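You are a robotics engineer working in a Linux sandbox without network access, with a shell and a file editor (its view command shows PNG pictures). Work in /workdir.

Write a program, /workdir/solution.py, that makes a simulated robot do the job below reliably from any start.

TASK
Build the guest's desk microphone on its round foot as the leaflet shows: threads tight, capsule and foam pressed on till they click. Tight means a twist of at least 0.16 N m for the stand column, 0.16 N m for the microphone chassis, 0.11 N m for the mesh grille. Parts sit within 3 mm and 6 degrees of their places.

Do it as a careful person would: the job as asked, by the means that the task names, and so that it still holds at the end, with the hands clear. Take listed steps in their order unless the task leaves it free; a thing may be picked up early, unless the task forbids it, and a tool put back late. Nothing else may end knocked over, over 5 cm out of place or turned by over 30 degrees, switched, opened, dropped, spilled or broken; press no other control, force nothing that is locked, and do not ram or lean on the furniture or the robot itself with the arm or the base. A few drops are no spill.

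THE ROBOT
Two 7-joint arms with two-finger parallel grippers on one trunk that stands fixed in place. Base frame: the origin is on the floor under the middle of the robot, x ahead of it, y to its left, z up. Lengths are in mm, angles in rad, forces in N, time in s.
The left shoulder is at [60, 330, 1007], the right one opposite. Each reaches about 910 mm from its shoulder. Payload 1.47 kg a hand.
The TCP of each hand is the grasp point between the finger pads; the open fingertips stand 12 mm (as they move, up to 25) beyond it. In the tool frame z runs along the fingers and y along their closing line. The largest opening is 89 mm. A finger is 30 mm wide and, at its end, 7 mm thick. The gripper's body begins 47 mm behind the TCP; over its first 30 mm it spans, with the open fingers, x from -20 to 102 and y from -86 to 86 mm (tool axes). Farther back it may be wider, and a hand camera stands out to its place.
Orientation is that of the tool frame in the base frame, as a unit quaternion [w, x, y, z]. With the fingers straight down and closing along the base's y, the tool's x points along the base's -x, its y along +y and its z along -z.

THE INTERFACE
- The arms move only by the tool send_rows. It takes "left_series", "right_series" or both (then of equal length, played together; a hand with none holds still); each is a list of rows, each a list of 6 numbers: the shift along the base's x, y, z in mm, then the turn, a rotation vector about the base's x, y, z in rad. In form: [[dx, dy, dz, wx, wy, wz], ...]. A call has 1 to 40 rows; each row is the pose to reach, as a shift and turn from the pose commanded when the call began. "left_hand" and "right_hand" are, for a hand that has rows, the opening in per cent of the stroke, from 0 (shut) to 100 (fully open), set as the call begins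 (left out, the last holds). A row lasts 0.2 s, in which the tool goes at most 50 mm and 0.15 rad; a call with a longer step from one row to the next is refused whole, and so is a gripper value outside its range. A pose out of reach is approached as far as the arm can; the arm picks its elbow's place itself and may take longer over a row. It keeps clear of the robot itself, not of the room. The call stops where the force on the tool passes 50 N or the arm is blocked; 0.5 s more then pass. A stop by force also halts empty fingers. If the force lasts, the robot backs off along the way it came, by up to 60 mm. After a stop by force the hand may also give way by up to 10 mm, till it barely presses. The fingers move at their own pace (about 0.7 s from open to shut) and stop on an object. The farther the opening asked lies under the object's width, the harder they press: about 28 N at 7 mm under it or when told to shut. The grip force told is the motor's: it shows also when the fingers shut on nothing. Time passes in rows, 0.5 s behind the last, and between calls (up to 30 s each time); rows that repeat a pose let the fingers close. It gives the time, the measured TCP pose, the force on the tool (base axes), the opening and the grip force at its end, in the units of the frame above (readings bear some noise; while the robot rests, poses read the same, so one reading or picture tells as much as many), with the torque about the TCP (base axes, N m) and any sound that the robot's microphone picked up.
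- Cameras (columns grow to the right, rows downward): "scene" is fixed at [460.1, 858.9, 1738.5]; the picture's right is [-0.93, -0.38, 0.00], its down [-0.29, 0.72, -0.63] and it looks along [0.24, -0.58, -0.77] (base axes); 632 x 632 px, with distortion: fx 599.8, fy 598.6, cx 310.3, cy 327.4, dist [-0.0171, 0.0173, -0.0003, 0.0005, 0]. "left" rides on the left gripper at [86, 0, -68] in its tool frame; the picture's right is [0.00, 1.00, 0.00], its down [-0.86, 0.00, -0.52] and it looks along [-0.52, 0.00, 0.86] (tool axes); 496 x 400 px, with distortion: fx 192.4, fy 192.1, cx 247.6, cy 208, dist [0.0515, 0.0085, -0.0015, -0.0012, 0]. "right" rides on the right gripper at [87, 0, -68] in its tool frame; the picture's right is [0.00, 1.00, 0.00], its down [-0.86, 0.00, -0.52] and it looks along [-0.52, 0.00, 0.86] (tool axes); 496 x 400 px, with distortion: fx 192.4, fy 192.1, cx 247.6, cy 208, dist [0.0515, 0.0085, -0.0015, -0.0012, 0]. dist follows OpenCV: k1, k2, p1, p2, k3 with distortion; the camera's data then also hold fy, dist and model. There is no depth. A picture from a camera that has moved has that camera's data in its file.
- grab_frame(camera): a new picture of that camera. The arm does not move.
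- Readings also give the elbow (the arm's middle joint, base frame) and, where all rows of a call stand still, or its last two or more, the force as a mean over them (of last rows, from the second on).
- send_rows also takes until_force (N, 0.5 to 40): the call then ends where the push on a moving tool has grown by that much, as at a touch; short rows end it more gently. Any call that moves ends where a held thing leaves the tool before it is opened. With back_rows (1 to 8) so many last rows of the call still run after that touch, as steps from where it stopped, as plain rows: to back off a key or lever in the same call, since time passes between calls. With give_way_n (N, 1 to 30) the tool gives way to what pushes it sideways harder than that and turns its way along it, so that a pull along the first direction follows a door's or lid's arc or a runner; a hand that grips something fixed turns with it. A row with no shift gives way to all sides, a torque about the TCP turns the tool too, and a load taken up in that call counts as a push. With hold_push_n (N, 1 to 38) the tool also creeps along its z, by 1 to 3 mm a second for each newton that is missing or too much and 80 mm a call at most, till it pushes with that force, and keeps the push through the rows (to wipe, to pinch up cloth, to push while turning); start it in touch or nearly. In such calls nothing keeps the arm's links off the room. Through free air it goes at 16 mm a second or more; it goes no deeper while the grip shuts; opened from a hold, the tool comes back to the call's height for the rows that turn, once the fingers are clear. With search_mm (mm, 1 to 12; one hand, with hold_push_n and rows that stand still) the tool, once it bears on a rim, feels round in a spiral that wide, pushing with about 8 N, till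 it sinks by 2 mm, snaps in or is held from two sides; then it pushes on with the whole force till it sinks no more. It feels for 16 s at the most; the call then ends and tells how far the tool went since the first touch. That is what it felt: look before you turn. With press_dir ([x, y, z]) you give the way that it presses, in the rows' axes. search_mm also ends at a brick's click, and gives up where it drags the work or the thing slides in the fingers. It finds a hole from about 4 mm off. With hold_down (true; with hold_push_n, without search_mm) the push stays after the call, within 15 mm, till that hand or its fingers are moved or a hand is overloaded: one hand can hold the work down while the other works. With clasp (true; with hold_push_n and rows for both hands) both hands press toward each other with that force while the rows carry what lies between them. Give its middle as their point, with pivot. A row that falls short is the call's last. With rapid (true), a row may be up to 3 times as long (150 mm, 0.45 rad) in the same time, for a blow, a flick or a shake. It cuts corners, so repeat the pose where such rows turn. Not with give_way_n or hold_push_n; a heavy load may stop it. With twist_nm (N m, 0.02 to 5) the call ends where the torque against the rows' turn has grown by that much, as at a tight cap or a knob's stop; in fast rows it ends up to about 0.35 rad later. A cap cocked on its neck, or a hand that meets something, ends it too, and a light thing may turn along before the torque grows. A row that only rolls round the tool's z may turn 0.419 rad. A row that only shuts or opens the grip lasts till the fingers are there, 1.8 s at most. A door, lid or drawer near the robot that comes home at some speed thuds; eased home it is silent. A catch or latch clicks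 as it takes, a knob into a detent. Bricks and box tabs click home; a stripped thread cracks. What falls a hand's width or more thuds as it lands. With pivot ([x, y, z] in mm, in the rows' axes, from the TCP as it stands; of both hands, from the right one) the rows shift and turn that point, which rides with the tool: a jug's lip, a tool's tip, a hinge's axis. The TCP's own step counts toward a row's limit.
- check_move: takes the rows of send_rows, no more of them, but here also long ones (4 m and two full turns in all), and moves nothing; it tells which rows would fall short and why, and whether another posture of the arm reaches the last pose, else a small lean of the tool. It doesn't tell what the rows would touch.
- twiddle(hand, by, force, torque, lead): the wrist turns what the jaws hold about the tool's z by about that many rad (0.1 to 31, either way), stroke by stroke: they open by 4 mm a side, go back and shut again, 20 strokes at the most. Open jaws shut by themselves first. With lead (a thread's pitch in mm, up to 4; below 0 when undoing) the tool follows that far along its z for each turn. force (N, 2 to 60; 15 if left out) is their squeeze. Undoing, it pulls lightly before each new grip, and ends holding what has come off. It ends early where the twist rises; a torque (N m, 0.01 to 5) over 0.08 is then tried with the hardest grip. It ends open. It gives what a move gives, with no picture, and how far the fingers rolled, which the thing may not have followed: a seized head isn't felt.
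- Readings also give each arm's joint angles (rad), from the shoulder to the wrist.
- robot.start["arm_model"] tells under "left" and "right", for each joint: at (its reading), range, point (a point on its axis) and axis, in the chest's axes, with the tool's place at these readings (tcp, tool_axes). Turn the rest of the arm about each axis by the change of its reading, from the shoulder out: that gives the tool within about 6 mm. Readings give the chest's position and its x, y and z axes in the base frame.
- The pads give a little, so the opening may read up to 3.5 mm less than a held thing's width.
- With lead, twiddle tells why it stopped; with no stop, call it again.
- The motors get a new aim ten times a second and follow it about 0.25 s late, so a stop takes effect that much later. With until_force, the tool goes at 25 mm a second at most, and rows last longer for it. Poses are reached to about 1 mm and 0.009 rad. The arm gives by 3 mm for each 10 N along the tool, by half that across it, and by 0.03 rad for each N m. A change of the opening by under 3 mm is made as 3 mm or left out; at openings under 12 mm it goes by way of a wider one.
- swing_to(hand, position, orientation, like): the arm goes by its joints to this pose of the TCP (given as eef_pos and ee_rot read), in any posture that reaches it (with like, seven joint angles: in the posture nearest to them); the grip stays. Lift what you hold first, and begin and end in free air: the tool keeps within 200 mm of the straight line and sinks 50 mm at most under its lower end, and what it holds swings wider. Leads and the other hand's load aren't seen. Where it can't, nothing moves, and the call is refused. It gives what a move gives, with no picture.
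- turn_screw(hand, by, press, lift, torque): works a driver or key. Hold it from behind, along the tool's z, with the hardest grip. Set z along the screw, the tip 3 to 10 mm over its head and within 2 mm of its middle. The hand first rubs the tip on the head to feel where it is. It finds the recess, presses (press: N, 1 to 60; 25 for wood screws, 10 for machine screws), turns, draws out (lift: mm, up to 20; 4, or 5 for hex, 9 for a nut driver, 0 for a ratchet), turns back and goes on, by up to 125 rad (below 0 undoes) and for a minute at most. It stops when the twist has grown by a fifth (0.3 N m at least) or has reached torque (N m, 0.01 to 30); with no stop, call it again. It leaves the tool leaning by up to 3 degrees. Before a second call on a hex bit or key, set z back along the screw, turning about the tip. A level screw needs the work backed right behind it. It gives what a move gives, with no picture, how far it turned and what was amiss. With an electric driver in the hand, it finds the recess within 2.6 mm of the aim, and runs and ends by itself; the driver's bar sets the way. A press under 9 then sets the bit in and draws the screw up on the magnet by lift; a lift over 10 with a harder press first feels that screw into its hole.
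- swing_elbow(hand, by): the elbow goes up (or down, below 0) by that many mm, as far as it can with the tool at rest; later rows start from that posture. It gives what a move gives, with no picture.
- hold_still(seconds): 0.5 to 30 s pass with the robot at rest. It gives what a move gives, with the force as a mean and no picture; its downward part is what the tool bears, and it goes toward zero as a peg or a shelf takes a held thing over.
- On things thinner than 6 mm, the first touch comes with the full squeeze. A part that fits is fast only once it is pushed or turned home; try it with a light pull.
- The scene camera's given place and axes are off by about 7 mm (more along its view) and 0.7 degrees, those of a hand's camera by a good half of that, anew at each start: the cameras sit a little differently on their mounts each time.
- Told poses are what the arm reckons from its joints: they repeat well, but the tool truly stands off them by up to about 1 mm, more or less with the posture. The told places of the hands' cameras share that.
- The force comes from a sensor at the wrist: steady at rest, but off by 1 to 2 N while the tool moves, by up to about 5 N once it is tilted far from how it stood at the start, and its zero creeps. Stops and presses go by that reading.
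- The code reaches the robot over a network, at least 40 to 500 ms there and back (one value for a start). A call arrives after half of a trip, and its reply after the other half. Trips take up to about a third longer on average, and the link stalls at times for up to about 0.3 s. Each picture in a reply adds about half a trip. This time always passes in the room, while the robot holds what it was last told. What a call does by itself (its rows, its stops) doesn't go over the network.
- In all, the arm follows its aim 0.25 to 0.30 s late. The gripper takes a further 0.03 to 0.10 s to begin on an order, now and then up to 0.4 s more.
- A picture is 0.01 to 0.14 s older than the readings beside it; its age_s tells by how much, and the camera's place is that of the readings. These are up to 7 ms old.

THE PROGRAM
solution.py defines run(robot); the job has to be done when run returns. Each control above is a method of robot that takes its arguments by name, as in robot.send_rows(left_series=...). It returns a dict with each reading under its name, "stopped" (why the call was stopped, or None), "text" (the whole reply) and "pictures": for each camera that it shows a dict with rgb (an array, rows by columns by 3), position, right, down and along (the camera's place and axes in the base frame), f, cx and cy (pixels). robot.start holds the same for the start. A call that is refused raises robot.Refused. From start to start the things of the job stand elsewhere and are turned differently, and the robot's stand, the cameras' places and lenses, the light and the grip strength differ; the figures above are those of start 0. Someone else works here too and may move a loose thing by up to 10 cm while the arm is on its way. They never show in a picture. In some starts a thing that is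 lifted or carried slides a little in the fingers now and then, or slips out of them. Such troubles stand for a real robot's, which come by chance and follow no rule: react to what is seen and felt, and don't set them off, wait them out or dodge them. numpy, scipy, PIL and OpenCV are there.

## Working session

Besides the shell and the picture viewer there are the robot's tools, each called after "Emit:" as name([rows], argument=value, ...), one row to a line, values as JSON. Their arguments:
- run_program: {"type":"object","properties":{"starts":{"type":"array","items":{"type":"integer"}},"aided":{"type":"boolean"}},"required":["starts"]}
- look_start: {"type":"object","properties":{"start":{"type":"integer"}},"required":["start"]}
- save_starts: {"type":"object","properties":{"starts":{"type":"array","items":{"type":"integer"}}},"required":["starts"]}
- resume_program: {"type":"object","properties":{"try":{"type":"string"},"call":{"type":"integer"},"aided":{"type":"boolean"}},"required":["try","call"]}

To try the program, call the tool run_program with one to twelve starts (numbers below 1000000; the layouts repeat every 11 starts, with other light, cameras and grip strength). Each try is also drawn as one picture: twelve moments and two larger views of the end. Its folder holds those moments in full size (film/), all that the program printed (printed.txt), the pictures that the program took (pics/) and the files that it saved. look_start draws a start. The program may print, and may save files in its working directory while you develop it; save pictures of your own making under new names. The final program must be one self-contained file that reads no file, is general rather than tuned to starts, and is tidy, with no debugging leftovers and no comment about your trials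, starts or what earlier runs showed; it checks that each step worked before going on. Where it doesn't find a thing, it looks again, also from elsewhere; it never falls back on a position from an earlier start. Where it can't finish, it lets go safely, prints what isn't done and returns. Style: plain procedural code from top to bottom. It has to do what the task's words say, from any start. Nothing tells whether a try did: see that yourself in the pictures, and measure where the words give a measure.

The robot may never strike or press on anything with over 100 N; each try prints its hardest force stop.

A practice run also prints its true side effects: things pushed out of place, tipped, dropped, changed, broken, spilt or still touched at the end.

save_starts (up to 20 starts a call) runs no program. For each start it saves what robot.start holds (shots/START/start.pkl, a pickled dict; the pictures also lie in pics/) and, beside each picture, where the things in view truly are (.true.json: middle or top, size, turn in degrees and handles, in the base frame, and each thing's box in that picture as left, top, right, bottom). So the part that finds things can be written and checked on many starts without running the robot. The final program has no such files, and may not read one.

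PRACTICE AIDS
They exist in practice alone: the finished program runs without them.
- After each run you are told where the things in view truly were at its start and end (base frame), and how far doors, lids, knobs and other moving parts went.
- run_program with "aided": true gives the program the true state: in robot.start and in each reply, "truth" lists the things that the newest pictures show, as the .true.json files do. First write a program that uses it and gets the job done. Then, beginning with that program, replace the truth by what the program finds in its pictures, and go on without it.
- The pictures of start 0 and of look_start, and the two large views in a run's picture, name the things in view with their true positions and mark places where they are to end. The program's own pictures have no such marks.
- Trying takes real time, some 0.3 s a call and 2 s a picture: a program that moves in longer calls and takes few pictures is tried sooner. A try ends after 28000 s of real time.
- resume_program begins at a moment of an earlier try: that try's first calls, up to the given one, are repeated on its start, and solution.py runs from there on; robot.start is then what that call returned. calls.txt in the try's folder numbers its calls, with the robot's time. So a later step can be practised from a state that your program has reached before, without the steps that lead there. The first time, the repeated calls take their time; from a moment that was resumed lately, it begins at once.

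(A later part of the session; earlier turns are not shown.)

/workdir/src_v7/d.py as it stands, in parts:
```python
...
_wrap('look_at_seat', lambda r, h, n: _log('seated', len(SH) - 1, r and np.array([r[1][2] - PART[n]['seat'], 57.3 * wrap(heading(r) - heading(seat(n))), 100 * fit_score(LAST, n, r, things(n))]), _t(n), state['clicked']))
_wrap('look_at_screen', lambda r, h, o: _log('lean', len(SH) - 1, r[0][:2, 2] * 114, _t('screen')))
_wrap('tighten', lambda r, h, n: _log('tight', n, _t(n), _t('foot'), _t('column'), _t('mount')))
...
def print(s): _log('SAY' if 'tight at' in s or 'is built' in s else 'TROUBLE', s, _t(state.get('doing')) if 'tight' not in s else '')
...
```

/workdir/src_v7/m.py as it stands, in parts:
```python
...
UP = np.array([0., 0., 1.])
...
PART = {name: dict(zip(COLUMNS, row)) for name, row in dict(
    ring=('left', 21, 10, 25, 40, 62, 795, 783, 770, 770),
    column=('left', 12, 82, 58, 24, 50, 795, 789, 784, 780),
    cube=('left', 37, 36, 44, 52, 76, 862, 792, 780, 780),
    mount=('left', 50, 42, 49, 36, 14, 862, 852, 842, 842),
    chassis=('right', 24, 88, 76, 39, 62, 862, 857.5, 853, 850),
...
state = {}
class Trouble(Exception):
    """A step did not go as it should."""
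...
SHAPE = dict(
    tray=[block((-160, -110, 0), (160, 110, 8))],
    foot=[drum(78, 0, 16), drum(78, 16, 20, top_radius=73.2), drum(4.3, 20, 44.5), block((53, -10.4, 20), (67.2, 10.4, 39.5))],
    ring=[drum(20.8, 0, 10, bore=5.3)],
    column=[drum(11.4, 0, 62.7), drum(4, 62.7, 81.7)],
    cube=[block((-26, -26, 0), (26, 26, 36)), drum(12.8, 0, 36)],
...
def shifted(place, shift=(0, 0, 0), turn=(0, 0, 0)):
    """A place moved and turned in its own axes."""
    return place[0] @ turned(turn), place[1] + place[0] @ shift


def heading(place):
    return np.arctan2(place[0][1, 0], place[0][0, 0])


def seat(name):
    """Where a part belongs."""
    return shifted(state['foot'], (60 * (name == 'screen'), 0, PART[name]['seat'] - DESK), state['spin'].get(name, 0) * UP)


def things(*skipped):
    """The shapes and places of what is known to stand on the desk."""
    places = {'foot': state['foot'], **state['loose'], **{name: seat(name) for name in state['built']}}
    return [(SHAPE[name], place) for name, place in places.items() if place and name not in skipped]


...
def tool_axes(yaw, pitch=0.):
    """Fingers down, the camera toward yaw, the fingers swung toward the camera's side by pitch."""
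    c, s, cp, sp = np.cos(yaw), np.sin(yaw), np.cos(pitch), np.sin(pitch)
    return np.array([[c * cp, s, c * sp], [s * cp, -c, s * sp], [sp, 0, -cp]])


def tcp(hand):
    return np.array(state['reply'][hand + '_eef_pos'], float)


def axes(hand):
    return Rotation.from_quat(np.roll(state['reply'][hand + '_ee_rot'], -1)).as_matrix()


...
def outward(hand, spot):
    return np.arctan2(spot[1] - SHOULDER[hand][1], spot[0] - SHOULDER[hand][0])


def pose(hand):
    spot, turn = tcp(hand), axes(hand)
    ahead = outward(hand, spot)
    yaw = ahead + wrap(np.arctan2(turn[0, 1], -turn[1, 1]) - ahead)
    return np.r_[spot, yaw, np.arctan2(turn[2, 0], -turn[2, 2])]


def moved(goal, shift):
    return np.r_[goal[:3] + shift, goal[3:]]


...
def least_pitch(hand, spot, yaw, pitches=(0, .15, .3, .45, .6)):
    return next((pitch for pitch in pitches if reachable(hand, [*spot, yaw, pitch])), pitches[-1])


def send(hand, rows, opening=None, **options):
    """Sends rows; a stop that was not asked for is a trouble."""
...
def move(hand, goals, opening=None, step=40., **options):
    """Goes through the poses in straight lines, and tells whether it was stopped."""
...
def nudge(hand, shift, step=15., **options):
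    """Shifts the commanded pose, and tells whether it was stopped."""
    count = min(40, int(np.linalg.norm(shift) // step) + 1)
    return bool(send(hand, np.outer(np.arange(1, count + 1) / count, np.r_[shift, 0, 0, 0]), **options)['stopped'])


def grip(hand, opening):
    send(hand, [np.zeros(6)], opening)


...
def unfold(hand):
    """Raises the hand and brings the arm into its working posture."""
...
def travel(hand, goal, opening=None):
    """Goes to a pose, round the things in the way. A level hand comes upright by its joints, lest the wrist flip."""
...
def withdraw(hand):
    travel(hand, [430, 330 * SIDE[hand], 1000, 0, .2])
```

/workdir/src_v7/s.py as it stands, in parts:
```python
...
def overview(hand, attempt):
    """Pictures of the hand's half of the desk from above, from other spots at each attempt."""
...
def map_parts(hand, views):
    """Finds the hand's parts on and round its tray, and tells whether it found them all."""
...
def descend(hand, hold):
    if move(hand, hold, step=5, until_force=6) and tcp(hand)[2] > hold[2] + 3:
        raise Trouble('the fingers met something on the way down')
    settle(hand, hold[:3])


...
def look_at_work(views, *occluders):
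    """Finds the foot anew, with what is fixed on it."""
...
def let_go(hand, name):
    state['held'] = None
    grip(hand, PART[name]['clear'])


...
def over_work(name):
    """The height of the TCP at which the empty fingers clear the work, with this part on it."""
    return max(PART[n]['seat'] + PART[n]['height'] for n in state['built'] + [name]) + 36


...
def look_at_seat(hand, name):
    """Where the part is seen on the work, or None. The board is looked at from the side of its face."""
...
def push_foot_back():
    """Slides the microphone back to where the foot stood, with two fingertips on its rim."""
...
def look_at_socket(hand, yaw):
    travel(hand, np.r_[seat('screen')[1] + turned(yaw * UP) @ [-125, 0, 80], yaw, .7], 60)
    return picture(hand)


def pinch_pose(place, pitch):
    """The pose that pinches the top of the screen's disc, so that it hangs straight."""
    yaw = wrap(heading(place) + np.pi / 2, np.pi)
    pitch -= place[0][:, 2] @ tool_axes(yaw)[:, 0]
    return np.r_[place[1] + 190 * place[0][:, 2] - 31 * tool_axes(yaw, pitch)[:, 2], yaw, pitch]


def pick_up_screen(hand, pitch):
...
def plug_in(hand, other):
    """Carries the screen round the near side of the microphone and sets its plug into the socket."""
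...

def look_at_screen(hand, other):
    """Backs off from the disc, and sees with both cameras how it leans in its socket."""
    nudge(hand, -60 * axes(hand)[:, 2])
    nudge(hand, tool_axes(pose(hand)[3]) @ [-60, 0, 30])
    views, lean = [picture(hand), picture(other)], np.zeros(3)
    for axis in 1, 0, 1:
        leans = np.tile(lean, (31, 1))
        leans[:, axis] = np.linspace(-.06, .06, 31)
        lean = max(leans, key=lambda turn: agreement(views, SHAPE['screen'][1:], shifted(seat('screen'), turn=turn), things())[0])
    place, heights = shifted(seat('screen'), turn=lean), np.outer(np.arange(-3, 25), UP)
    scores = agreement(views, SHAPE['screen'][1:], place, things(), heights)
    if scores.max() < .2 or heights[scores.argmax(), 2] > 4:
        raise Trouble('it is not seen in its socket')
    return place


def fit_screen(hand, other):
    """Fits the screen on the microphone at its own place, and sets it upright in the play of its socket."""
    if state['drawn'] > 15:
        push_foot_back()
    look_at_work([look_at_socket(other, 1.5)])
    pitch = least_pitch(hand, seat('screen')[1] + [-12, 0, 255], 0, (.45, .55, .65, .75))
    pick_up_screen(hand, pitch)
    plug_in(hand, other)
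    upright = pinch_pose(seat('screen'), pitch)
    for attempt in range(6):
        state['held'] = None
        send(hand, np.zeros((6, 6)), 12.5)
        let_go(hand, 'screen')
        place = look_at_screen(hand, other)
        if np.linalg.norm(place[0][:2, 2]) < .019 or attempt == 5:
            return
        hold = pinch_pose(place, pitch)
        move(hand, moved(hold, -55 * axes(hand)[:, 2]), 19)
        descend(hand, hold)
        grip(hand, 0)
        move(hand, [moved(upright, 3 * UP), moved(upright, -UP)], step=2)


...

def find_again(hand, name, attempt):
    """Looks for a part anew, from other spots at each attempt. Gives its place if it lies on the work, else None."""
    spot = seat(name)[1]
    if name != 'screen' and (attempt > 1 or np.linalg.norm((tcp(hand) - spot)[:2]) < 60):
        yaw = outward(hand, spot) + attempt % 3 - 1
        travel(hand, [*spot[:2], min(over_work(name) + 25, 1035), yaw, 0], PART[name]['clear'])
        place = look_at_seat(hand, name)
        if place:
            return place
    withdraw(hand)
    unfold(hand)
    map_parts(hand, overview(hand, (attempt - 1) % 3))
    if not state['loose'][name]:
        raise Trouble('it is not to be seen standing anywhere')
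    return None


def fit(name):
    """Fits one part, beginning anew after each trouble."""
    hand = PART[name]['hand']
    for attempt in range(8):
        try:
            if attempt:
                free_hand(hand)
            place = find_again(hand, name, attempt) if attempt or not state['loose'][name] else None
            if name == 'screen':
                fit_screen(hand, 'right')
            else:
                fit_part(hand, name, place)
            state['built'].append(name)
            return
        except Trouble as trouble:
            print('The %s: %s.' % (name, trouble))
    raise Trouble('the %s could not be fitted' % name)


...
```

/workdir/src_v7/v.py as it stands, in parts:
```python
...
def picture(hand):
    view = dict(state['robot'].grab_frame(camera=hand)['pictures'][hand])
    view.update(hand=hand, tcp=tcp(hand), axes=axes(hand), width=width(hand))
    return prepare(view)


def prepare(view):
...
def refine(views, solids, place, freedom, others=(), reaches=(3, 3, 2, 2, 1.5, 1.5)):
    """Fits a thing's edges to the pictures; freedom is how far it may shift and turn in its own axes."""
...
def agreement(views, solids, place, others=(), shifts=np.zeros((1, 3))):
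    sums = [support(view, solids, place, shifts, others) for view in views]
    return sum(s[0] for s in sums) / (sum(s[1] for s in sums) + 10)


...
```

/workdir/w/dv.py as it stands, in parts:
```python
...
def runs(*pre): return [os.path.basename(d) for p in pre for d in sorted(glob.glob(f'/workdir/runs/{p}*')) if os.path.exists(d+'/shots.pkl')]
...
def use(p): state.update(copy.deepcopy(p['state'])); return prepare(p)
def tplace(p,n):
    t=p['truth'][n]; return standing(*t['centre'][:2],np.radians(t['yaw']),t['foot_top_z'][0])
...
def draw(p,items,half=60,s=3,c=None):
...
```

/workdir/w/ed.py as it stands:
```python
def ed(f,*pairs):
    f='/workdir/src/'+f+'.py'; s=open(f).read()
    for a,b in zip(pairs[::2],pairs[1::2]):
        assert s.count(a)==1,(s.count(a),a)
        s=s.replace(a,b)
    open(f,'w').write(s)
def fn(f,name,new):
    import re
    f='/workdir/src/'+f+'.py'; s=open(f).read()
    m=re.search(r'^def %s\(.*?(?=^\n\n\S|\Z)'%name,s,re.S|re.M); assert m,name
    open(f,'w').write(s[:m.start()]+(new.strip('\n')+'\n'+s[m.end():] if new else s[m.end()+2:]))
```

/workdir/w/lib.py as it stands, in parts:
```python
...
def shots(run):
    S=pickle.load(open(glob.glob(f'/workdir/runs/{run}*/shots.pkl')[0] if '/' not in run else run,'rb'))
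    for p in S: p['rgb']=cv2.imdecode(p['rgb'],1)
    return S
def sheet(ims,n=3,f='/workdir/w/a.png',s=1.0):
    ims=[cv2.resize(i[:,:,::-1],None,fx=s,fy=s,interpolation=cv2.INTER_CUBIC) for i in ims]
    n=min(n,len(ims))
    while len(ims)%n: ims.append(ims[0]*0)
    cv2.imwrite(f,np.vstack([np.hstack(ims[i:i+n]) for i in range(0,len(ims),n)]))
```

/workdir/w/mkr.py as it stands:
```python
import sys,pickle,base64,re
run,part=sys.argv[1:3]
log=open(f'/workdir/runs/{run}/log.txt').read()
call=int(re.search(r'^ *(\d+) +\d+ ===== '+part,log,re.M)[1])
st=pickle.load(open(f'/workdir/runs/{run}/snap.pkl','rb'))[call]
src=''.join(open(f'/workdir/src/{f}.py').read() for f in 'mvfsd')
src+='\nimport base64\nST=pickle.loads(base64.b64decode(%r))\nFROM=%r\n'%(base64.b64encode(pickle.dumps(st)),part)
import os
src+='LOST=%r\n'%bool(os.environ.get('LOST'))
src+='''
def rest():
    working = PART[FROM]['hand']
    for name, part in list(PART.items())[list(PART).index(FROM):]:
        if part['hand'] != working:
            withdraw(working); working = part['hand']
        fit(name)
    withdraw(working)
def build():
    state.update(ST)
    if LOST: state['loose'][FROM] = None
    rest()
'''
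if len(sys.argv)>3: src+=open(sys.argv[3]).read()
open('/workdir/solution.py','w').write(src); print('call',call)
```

View /workdir/w/a.png

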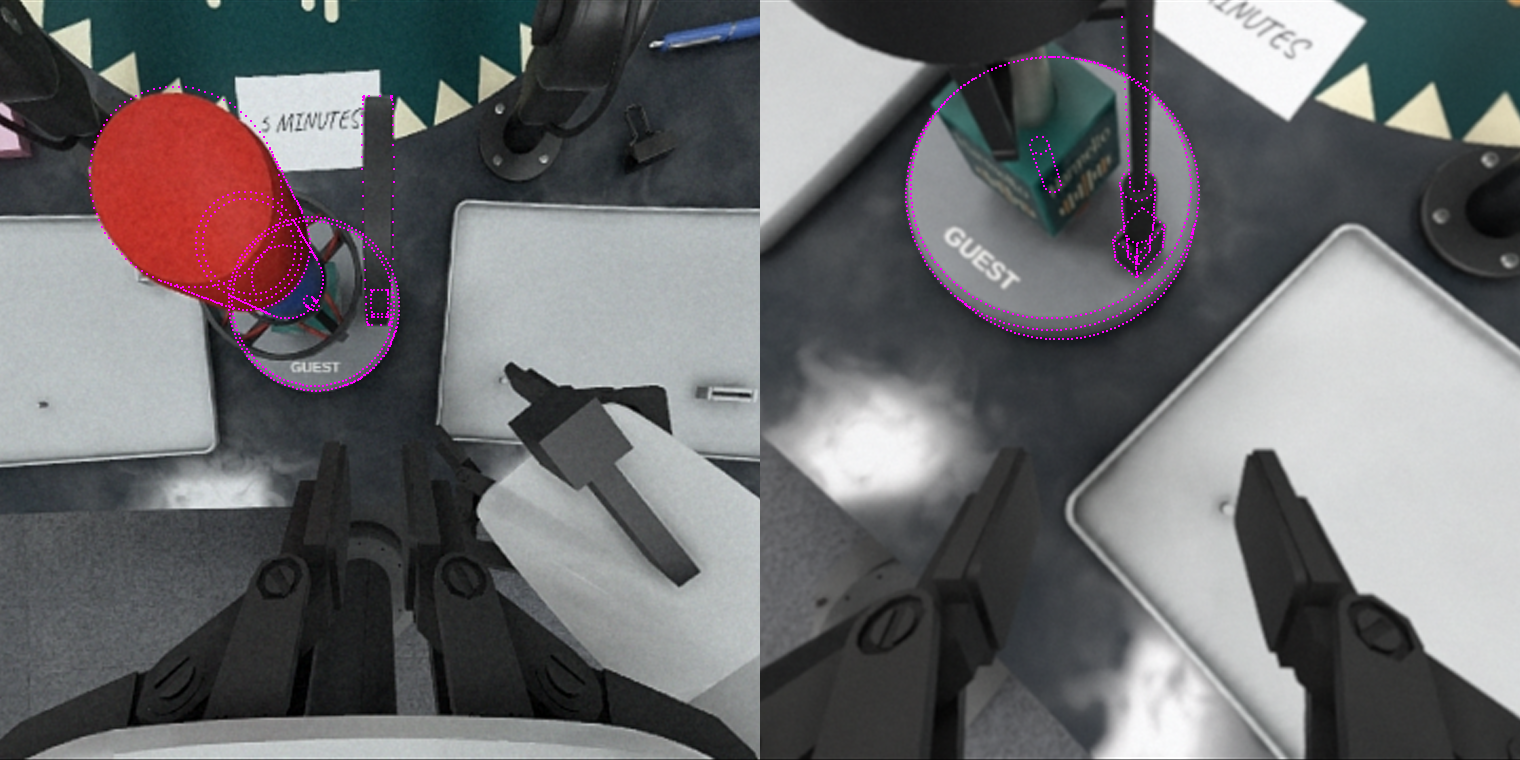

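```bash
cd /workdir/w; cat > t1.py <<'E'
from dv import *
R=[]
for r in runs('036','037','038'):
    if r=='037_start71': continue
    S=shots(r); I=[i for i,p in enumerate(S) if p['tag']=='look_at_screen' and p['hand']=='left']
    for i in I:
        T=S[i+1]['truth']; f=tplace(S[i+1],'foot'); true=(np.array(T['screen']['centre'])-shifted(f,(60,0,0))[1])[:2]
        out=[]
        for redo in 0,1:
            v=use(S[i])
            if redo: look_at_work([v],(SHAPE['screen'],seat('screen')))
            L=np.outer(np.linspace(-.06,.06,61),[0,1,0])
            lean=max(L,key=lambda t:agreement([v],SHAPE['screen'][1:],shifted(seat('screen'),turn=t),things())[0])
            out.append(shifted(seat('screen'),turn=lean)[0][1,2]*114-true[1])
        w=prepare(S[i+1]); look_at_work([w],(SHAPE['screen'],seat('screen')))
        L=np.outer(np.linspace(-.06,.06,61),[1,0,0])+lean
        lean=max(L,key=lambda t:agreement([w],SHAPE['screen'][1:],shifted(seat('screen'),turn=t),things())[0])
        out.append(shifted(seat('screen'),turn=lean)[0][0,2]*114-true[0]); out.append(np.arctan2(w['axes'][0,1],-w['axes'][1,1]))
        R.append(out)
R=np.array(R); print(R.T.round(1)); print(R.mean(0),R.std(0))
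E
timeout 550 python3 t1.py
```

```text
[[-0.9 -0.6 -1.4 -0.9  1.6 -0.6 -0.2 -0.4 -0.4 -1.1 -1.2 -0.4 -0.7 -1.1 -0.9 -0.5 -1.4 -1.5 -1.1 -1.  -0.7 -0.  -0.5 -1.1 -0.9 -0.6 -0.5 -0.9 -0.4]
 [-1.4 -0.2  0.   0.7  0.9 -0.8  0.2 -0.2 -0.2 -0.2 -0.5 -0.2  0.   3.1  0.2  0.5  0.8 -0.1 -0.7 -0.4 -0.  -0.  -0.2 -1.1  0.   0.1 -0.   0.5 -0.4]
 [-0.9  0.   1.2  1.  -0.8 -0.5 -0.1  1.  -1.2 -0.7 -1.4  0.3  0.1  0.3  0.9  0.1 -0.3 -0.8 -0.5  0.7  0.2  1.4  1.4 -1.4  1.1 -0.8  0.9 -0.  -0.5]
 [ 0.7  0.7  0.7  0.7  1.5  0.7  0.7  0.7  0.7  0.7  0.7  0.7  0.7  0.7  0.7  0.7  0.7  0.7  0.7  0.7  0.7  0.7  0.7  0.7  0.7  0.7  0.7  0.7  1.5]]
[-0.71  0.01  0.03  0.76] [0.56 0.77 0.83 0.2 ]
```

```bash
cd /workdir/w; cat > t1.py <<'E'
from dv import *
R=[]
for r in runs('036','037','038'):
    if r=='037_start71': continue
    S=shots(r); I=[i for i,p in enumerate(S) if p['tag']=='look_at_screen' and p['hand']=='left']
    for i in I:
        T=S[i+1]['truth']; f=tplace(S[i+1],'foot'); true=(np.array(T['screen']['centre'])-shifted(f,(60,0,0))[1])[:2]
        out=[]
        for mode in 0,1,2:
            v=use(S[i]); f0=state['foot']; o=things('foot')+[(SHAPE['screen'],seat('screen'))]
            if mode==0:
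                look_at_work([v],(SHAPE['screen'],seat('screen')))
                d=state['foot'][1]-f0[1]
                if np.abs(d).max()>2.5: print(r,i,d,heading(state['foot'])-heading(f0))
            if mode==1: state['foot']=refine([v],SHAPE['foot'],f0,[1,1,0,0,0,0],o,(2,1.5,1.5))
            if mode==2:
                q=refine([v],SHAPE['foam'],seat('foam'),[1,1,1,0,0,0],(),(3,2,1.5,1.5)); state['foot']=(f0[0],np.r_[q[1][:2],750])
            L=np.outer(np.linspace(-.06,.06,61),[0,1,0])
            lean=max(L,key=lambda t:agreement([v],SHAPE['screen'][1:],shifted(seat('screen'),turn=t),things())[0])
            out.append(shifted(seat('screen'),turn=lean)[0][1,2]*114-true[1])
        R.append(out)
R=np.array(R); print(R.T.round(1)); print(R.mean(0),R.std(0))
E
timeout 550 python3 t1.py
```

```text
038_start74 77 [ 0.43 -3.43  0.  ] 0.0008070604149730265
038_start74 79 [-0.24 -2.96  0.  ] 1.0280836940879112e-05
[[-1.4 -0.2  0.   0.7  0.9 -0.8  0.2 -0.2 -0.2 -0.2 -0.5 -0.2  0.   3.1  0.2  0.5  0.8 -0.1 -0.7 -0.4 -0.  -0.  -0.2 -1.1  0.   0.1 -0.   0.5 -0.4]
 [-0.3 -0.4  0.   0.   1.1 -0.6  0.2 -0.2 -0.2 -0.2 -0.5  0.3  0.2 -0.6 -0.   0.5 -0.7 -1.1 -0.7 -0.4 -0.  -0.  -0.2 -1.1  0.   0.1 -0.   0.2 -0.4]
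 [-0.3 -0.4 -0.2 -0.5  1.3 -0.6 -0.2 -0.4  0.  -1.4 -1.2  0.  -0.2 -0.6 -0.5  0.  -1.2 -1.5 -0.9 -0.6 -0.  -0.  -0.5 -1.1 -0.2 -0.4 -0.2 -0.4 -0.2]]
[ 0.01 -0.17 -0.43] [0.77 0.45 0.54]
```

```bash
cd /workdir/w; cat > e1.py <<'E'
from ed import *
fn('s','look_at_screen','''def look_at_screen(hand, other):
    """Backs off from the disc and sees how it leans on the foot: one camera looks along the disc, the other at its face."""
    nudge(hand, -60 * axes(hand)[:, 2])
    nudge(hand, tool_axes(pose(hand)[3]) @ [-60, 0, 30])
    travel(other, np.r_[seat('screen')[1] + [-10, -145, 190], 1.5, .9], 60)
    views, solids, lean = [picture(hand), picture(other)], SHAPE['screen'][1:], np.zeros(3)
    for view, axis in zip(views, np.eye(3)[[1, 0]]):
        others = things('foot') + [(solids, seat('screen'))]
        state['foot'] = refine([view], SHAPE['foot'], state['foot'], [1, 1, 0, 0, 0, 0], others, (2, 1.5, 1.5))
        lean = max(lean + np.outer(np.linspace(-.06, .06, 61), axis),
                   key=lambda turn: agreement([view], solids, shifted(seat('screen'), turn=turn), things())[0])
    place, heights = shifted(seat('screen'), turn=lean), np.outer(np.arange(-3, 25), UP)
    scores = agreement(views, solids, place, things(), heights)
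    if scores.max() < .2 or heights[scores.argmax(), 2] > 8:
        raise Trouble('it is not seen in its socket')
    return place
''')
ed('s','< .019 or attempt == 5','< .016 or attempt == 5')
E
python3 e1.py; cd ..; cat > w/x9.py <<'E'
_las = look_at_screen
CNT = [0]
def look_at_screen(hand, other):
    r = _las(hand, other); CNT[0] += 1
    if CNT[0] == 1: return shifted(seat('screen'), turn=(.03, 0, 0))
    return r
E
python3 w/mkr.py 038_start77 screen w/x9.py
```

```text
call 426
```

Emit:
resume_program(try="038_start77", call=426, aided=true)

```text
start 77: the program ran to its end; ended at 1188 s after 168 calls; force stops 0; side effects: none; picture: runs/039_start77/film.png
truly, at the start (base frame, mm): damper ring middle [583.0, 150.0, 759.0], turned -87.0 degrees; logo cube middle [572.0, 360.0, 772.0], turned -87.0 degrees; shock mount middle [669.0, 325.0, 775.0], turned -87.0 degrees; preamp board middle [580.0, -376.0, 781.0], turned -95.0 degrees; body sleeve middle [587.0, -276.0, 786.0], turned -95.0 degrees; pop screen middle [698.0, 149.0, 868.0], turned -87.0 degrees; stand column middle [577.0, 255.0, 795.0], turned -87.0 degrees; microphone chassis middle [596.0, -177.0, 798.0], turned -95.0 degrees; microphone capsule middle [695.0, -185.0, 769.0], turned -95.0 degrees; mesh grille middle [687.0, -285.0, 779.0], turned -95.0 degrees; foam windscreen middle [679.0, -384.0, 781.0], turned -95.0 degrees; mug middle [610.0, 780.0, 797.0], turned 110.0 degrees; dial middle [680.0, 630.0, 798.0], turned to 0.0 degrees (shut 0.0, open 355.0); microphone parts tray middle [637.0, -281.0, 758.0], turned -95.0 degrees; kitchen timer middle [680.0, 630.0, 767.0], turned -80.0 degrees; tall glass middle [770.0, 790.0, 825.0], turned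 -90.0 degrees
truly, at the end (base frame, mm): logo cube middle [666.0, 0.0, 798.0], turned -89.0 degrees; shock mount middle [665.0, 1.0, 863.0], turned -89.0 degrees; body sleeve middle [666.0, 0.0, 902.0], turned -96.0 degrees; pop screen middle [666.0, -65.0, 884.0], turned -90.0 degrees; microphone chassis middle [666.0, 0.0, 894.0], turned -87.0 degrees; foam windscreen middle [666.0, 0.0, 967.0], turned -93.0 degrees; stand parts tray middle [632.0, 263.0, 762.0], turned -87.0 degrees; microphone parts tray middle [639.0, -281.0, 758.0], turned -94.0 degrees; guest boom swivel middle [804.0, 171.0, 847.0], turned to -0.0 degrees (shut 0.0, open 40.0); host boom swivel middle [814.0, -187.0, 847.0], turned to -0.0 degrees (shut 0.0, open 40.0); dial middle [680.0, 630.0, 798.0], turned to 0.0 degrees (shut 0.0, open 355.0); binder clip middle [810.0, -290.0, 758.0], turned -70.0 degrees
truly, parts that move: dial turns from 0 (shut) to 355 (open) degrees: 0 at the start, 0 to 0 on the way, 0 at the end; guest boom swivel turns from 0 (shut) to 40 (open) degrees: -0 at the start, -0 to -0 on the way, -0 at the end; guest fader slides from 0 (shut) to 60 (open) mm: 60 at the start, 60 to 60 on the way, 60 at the end; guest mute button slides from 0 (shut) to 2 (open) mm: -0 at the start, -0 to -0 on the way, -0 at the end; host boom swivel turns from 0 (shut) to 40 (open) degrees: -0 at the start, -0 to -0 on the way, -0 at the end; guest gain knob turns from 0 (shut) to 270 (open) degrees: 135 at the start, 135 to 135 on the way, 135 at the end
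```

```bash
cd /workdir/w; awk '$1>=28' ../runs/039_start77/log.txt | grep -vE "look_at_screen/(nudge|travel)" | cut -c1-150 | sed -E 's/q \[[^]]*\]//; s/fit_screen//' | head -64
```

```text
  28   863    . plug_in/lower/nudge l 5 [652.3 -60.3 992.4] F [ 0.3 -0.5  0.6] 0.05 w 9.2  <screen 0 -60 z775 y-90 t0>  
  29   865    . plug_in/lower/nudge l 8 [652.2 -59.8 987.3] F [ 0.2 -0.5  1.3] 0.02 w 9.2  <screen 0 -60 z770 y-90 t0>  ['stopped in ro
  29   867 lowered [-0.7 -1.1  0.9] <screen 0 -60 z770 y-90 t0> True
  30   867    . rest/fit/ l 6 [652.2 -59.8 987.3] F [ 0.6 -0.5  0.9] 0.04 w 12.8  <screen 0 -61 z770 y-90 t1>  
  31   869    . /let_go/grip l 1 [652.2 -59.8 987.3] F [ 0.6 -0.4  1.1] 0.04 w 16.8  <screen 0 -62 z770 y-90 t1>  
  36   877 lean 6 [ 1.1 -4.8] <screen 0 -64 z770 y-90 t3>
  37   877    . fit//move l 2 [ 621.2  -58.7 1036.2] F [ 0.2 -0.2  0.9] 0.03 w 19.9  <screen 0 -64 z770 y-90 t3>  
  38   880    . /descend/move l 11 [ 634.3  -59.9 1012.9] F [0.6 0.1 1.4] 0.01 w 19.9  <screen 1 -64 z769 y-90 t3>  ['stopped
  38   882 TROUBLE The screen: the fingers met something on the way down. <screen 1 -64 z769 y-90 t3>
  39   882    . fit/free_hand/nudge l 2 [ 634.1  -59.1 1028.5] F [ 0.3 -0.2  0.4] 0.02 w 19.9  <screen 0 -65 z770 y-90 t3>  
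  40   884    . withdraw/travel/move l 12 [ 429.4  329.7 1000.2] F [ 0.9 -0.2  0.5] 0.02 w 19.9  <screen 0 -65 z770 y-90 t3>  
  41   887    . find_again/unfold/move l 2 [ 429.2  330.3 1059.6] F [0.7 0.3 0. ] 0.01 w 19.9  <screen 0 -65 z770 y-90 t3>  
  42   888    . fit/find_again/unfold l 0 [ 499.9  370.2 1060.1] F [0.6 0.  0.7] 0.01 w 19.9  <screen 0 -65 z770 y-90 t3>  
  43   890    . find_again/overview/move l 2 [ 499.7  379.1 1034.3] F [ 0.4 -0.3  0.5] 0.03 w 88.8  <screen 0 -65 z770 y-90 t3>  
  45   891    . find_again/overview/move l 5 [ 399.9  251.3 1034.9] F [ 0.3 -0.8  0.7] 0.09 w 88.8  <screen 0 -65 z770 y-90 t3>  
  47   894    . find_again/overview/move l 5 [ 590.6  269.3 1035.8] F [ 1.  -0.4  0.6] 0.03 w 88.8  <screen 0 -65 z770 y-90 t3>  
  49   896    . find_again/overview/move l 5 [ 559.8   79.9 1034.9] F [ 0.4 -0.2  0.7] 0.03 w 88.8  <screen 0 -65 z770 y-90 t3>  
  50   899 find screen [7, 8, 9, 10] 0.07 [ -4.7 164.3 -15.9   6.4] BAD
  50   899 find screen [7, 8, 9, 10] 0.09 [ -2.4 160.1 -20.1  15.1] BAD
  51   899    . look_at_socket/travel/move r 3 [ 657.1 -184.4  849.9] F [ 0.3 -0.8  0.5] 0.03 w 60.5  <screen 0 -65 z770 y-90 t3>  
  52   915 work [11] [666.5   1.2 750. ] [ 0.5  1.2 -0.  -0.1]
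  53   915    . pick_up_screen/travel/move l 5 [561.6 209.6 983.6] F [ 0.9 -0.6  0.6] 0.01 w 59.6  <screen 0 -65 z770 y-90 t3>  
  55   918    . pick_up_screen/travel/move l 5 [ 560.7  116.  1009.6] F [0.8 0.  0.7] 0.01 w 59.6  <screen 0 -65 z770 y-90 t3>  
  56   920 find screen [12, 13] 0.18 [-33.2 165.6 -19.9   3.2] BAD
  56   920 TROUBLE The screen: it is no longer where it was seen. <screen 0 -65 z770 y-90 t3>
  57   920    . fit/free_hand/nudge l 2 [ 559.9  114.8 1030. ] F [ 0.3 -0.2  0.8] 0.02 w 59.6  <screen 0 -65 z770 y-90 t3>  
  58   926    . withdraw/travel/move l 7 [430.  330.5 999.9] F [ 0.3 -0.3  0.8] 0.03 w 59.6  <screen 0 -65 z770 y-90 t3>  
  59   928    . find_again/unfold/move l 2 [ 430.2  330.9 1059.8] F [1.2 0.2 0.9] 0.01 w 59.6  <screen 0 -65 z770 y-90 t3>  
  60   930    . fit/find_again/unfold l 0 [ 499.9  369.3 1059.4] F [ 0.3 -0.2  0.8] 0.03 w 59.6  <screen 0 -65 z770 y-90 t3>  
  61   931    . find_again/overview/move l 2 [ 474.7  410.5 1034.9] F [ 0.3 -0.6  0.8] 0.06 w 88.8  <screen 0 -65 z770 y-90 t3>  
  63   932    . find_again/overview/move l 5 [ 375.3  280.3 1035.6] F [ 0.1 -0.4  1.1] 0.04 w 88.8  <screen 0 -65 z770 y-90 t3>  
  65   935    . find_again/overview/move l 5 [ 565.4  299.7 1034.9] F [0.6 0.  0.8] 0.01 w 88.8  <screen 0 -65 z770 y-90 t3>  
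  67   937    . find_again/overview/move l 5 [ 534.4  110.4 1034.8] F [0.4 0.  0.8] 0.02 w 88.8  <screen 0 -65 z770 y-90 t3>  
  68   940 find screen [14, 15, 16, 17] 0.09 [-15.4 168.1 -16.   14.2] BAD
  68   940 find screen [14, 15, 16, 17] 0.1 [-11.4 167.5 -20.1   5.4] BAD
  69   940    . look_at_socket/travel/move r 1 [ 657.2 -184.2  849.4] F [ 0.1 -0.8  0. ] 0.01 w 60.5  <screen 0 -65 z770 y-90 t3>  
  70   955 work [18] [666.6   1.1 750. ] [ 0.6  1.1 -0.  -0.2]
  71   955    . pick_up_screen/travel/move l 5 [551.7 209.4 985. ] F [ 0.8 -0.3  0.7] -0.01 w 59.6  <screen 0 -65 z770 y-90 t3>  
  73   959    . pick_up_screen/travel/move l 5 [ 550.8  114.9 1008.2] F [ 0.7 -0.8  0.9] 0.07 w 59.6  <screen 0 -65 z770 y-90 t3>  
  74   962 find screen [19, 20] 0.16 [-22.7 168.  -20.    6.3] BAD
  74   962 TROUBLE The screen: it is no longer where it was seen. <screen 0 -65 z770 y-90 t3>
  75   962    . fit/free_hand/nudge l 2 [ 551.3  115.  1030.4] F [ 0.6 -0.4  0.6] 0.04 w 59.6  <screen 0 -65 z770 y-90 t3>  
  76   968    . withdraw/travel/move l 7 [ 429.7  329.9 1000.4] F [ 0.9 -0.3  1. ] 0.03 w 60.1  <screen 0 -65 z770 y-90 t3>  
  77   970    . find_again/unfold/move l 2 [ 429.9  329.7 1060. ] F [ 1.  -0.1  0.6] 0.02 w 59.6  <screen 0 -65 z770 y-90 t3>  
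  78   972    . fit/find_again/unfold l 0 [ 500.3  370.1 1060.4] F [0.7 0.  1. ] 0.01 w 59.6  <screen 0 -65 z770 y-90 t3>  
  79   973    . find_again/overview/move l 3 [ 449.5  440.1 1034. ] F [0.6 0.1 0.6] 0.01 w 88.8  <screen 0 -65 z770 y-90 t3>  
  81   975    . find_again/overview/move l 5 [ 349.5  310.2 1035.5] F [ 0.2 -0.2  0.8] 0.02 w 88.8  <screen 0 -65 z770 y-90 t3>  
  83   978    . find_again/overview/move l 5 [ 541.3  330.  1035.7] F [ 0.6 -0.7  0.7] 0.06 w 88.8  <screen 0 -65 z770 y-90 t3>  
  85   980    . find_again/overview/move l 5 [ 508.4  139.7 1034.1] F [ 0.4 -0.6  1. ] 0.07 w 88.8  <screen 0 -65 z770 y-90 t3>  
  86   983 find screen [21, 22, 23, 24] 0.05 [-16.  171.6 -16.  -13.4] BAD
  86   983 find screen [21, 22, 23, 24] 0.05 [-12.6 168.6 -20.1 -16.1] BAD
  87   983    . look_at_socket/travel/move r 1 [ 657.1 -182.7  849.9] F [ 0.3 -0.8  0. ] 0.03 w 60.5  <screen 0 -65 z770 y-90 t3>  
  88   998 work [25] [666.5   0.9 750. ] [ 0.5  0.9 -0.  -0.1]
  89   998    . pick_up_screen/travel/move l 5 [549.8 213.9 984.1] F [ 0.7 -0.1  0.8] -0.02 w 59.6  <screen 0 -65 z770 y-90 t3>  
  91  1000    . pick_up_screen/travel/move l 5 [ 548.7  119.8 1008.6] F [ 0.5 -0.1  0.6] 0.01 w 59.6  <screen 0 -65 z770 y-90 t3>  
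  92  1003 find screen [26, 27] 0.12 [-17.5 167.2 -20.   -2.7] BAD
  92  1003 TROUBLE The screen: it is no longer where it was seen. <screen 0 -65 z770 y-90 t3>
  93  1003    . fit/free_hand/nudge l 2 [ 548.5  120.4 1030.6] F [ 0.2 -0.4  0.8] 0.04 w 60.1  <screen 0 -65 z770 y-90 t3>  
  94  1009    . withdraw/travel/move l 7 [430.3 329.5 999.8] F [ 0.1 -0.1  0.6] 0.02 w 60.1  <screen 0 -65 z770 y-90 t3>  
  95  1012    . find_again/unfold/move l 2 [ 430.5  329.1 1060.4] F [0.5 0.1 0.7] 0.01 w 59.6  <screen 0 -65 z770 y-90 t3>  
  96  1013    . fit/find_again/unfold l 0 [ 500.6  369.5 1059.8] F [ 0.3 -0.1  0.5] 0.02 w 59.6  <screen 0 -65 z770 y-90 t3>  
  97  1015    . find_again/overview/move l 2 [ 500.1  380.  1035.5] F [ 0.2 -0.5  1.1] 0.05 w 88.8  <screen 0 -65 z770 y-90 t3>  
  99  1016    . find_again/overview/move l 5 [ 399.5  250.5 1033.8] F [ 0.4 -0.1  0.4] 0.02 w 88.8  <screen 0 -65 z770 y-90 t3>  
 101  1018    . find_again/overview/move l 5 [ 589.5  269.8 1036.5] F [ 0.5 -0.3  0.6] 0.03 w 88.8  <screen 0 -65 z770 y-90 t3>  
```

```bash
cd /workdir/w; cat > e1.py <<'E'
from ed import *
fn('s','look_at_screen','''def look_at_screen(hand, other):
    """How the screen is seen to lean in its socket, or None. One camera looks along its disc, the other at its face."""
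    travel(hand, np.r_[seat('screen')[1] + [-100, 0, 240], 0, .5], PART['screen']['clear'])
    travel(other, np.r_[seat('screen')[1] + [-10, -145, 190], 1.5, .9], 60)
    views, solids, lean = [picture(hand), picture(other)], SHAPE['screen'][1:], np.zeros(3)
    for view, axis in zip(views, np.eye(3)[[1, 0]]):
        others = things('foot') + [(solids, seat('screen'))]
        state['foot'] = refine([view], SHAPE['foot'], state['foot'], [1, 1, 0, 0, 0, 0], others, (2, 1.5, 1.5))
        lean = max(lean + np.outer(np.linspace(-.06, .06, 61), axis),
                   key=lambda turn: agreement([view], solids, shifted(seat('screen'), turn=turn), things())[0])
    place, heights = shifted(seat('screen'), turn=lean), np.outer(np.arange(-3, 25), UP)
    scores = agreement(views, solids, place, things(), heights)
    return place if scores.max() > .2 and heights[scores.argmax(), 2] < 9 else None
''')
fn('s','fit_screen','''def set_upright(hand, place, pitch):
    """Pinches the leaning screen and stands it straight."""
    hold, upright = pinch_pose(place, pitch), pinch_pose(seat('screen'), pitch)
    move(hand, moved(hold, -55 * tool_axes(*hold[3:])[:, 2]), 21)
    descend(hand, hold)
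    grip(hand, 0)
    move(hand, [moved(upright, 3 * UP), moved(upright, -UP)], step=2)


def fit_screen(hand, other, place):
    """Fits the screen on the microphone at its own place, and sees that it stands upright in the play of its socket."""
    if state['drawn'] > 15:
        push_foot_back()
    pitch = least_pitch(hand, seat('screen')[1] + [-12, 0, 255], 0, (.45, .55, .65, .75))
    if not place:
        look_at_work([look_at_socket(other, 1.5)])
        pick_up_screen(hand, pitch)
        plug_in(hand, other)
    for allowed in .016, .016, .018, .018, .02, .022:
        if place:
            set_upright(hand, place, pitch)
        state['held'] = None
        send(hand, np.zeros((6, 6)), 12.5)
        let_go(hand, 'screen')
        nudge(hand, -60 * axes(hand)[:, 2])
        place = look_at_screen(hand, other)
        if not place:
            raise Trouble('it is not seen in its socket')
        if np.linalg.norm(place[0][:2, 2]) < allowed:
            return
    raise Trouble('it leans in its socket')
''')
fn('s','find_again','''def find_again(hand, name, attempt):
    """Looks for a part anew, from other spots at each attempt. Gives its place if it is on the work, else None."""
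    spot = seat(name)[1]
    if attempt > 1 or np.linalg.norm((tcp(hand) - spot)[:2]) < (120 if name == 'screen' else 60):
        if name == 'screen':
            place = look_at_screen(hand, 'right')
        else:
            yaw = outward(hand, spot) + attempt % 3 - 1
            travel(hand, [*spot[:2], min(over_work(name) + 25, 1035), yaw, 0], PART[name]['clear'])
            place = look_at_seat(hand, name)
        if place:
            return place
    withdraw(hand)
    unfold(hand)
    map_parts(hand, overview(hand, (attempt - 1) % 3))
    if not state['loose'][name]:
        raise Trouble('it is not to be seen standing anywhere')
    return None
''')
ed('s',"fit_screen(hand, 'right')","fit_screen(hand, 'right', place)")
ed('d',"r[0][:2, 2] * 114","r and r[0][:2, 2] * 114")
E
python3 e1.py; cat > t1.py <<'E'
from dv import *
S=shots('039_start77')
ims=[]; V=[]
for i in 5,6:
    p=S[i]; V.append(use(p)); ims.append(draw(p,[('screen',seat('screen')),('foot',state['foot'])],200,1.9,c=(248,200)))
sheet(ims,2)
print(np.array([agreement(V[1:],SHAPE['screen'][1:],shifted(seat('screen'),turn=(a,.04,0)),things())[0] for a in np.linspace(-.04,.04,21)]))
print(agreement(V,SHAPE['screen'][1:],shifted(seat('screen'),turn=(.005,.04,0)),things(),np.outer(np.arange(-3,15),UP)))
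E
python3 t1.py
```

```text
[0.16 0.18 0.18 0.18 0.22 0.25 0.31 0.37 0.37 0.4  0.4  0.35 0.25 0.22 0.19 0.19 0.18 0.17 0.19 0.18 0.17]
[0.3  0.32 0.33 0.32 0.32 0.32 0.3  0.32 0.3  0.29 0.28 0.27 0.27 0.28 0.27 0.26 0.26 0.24]
```

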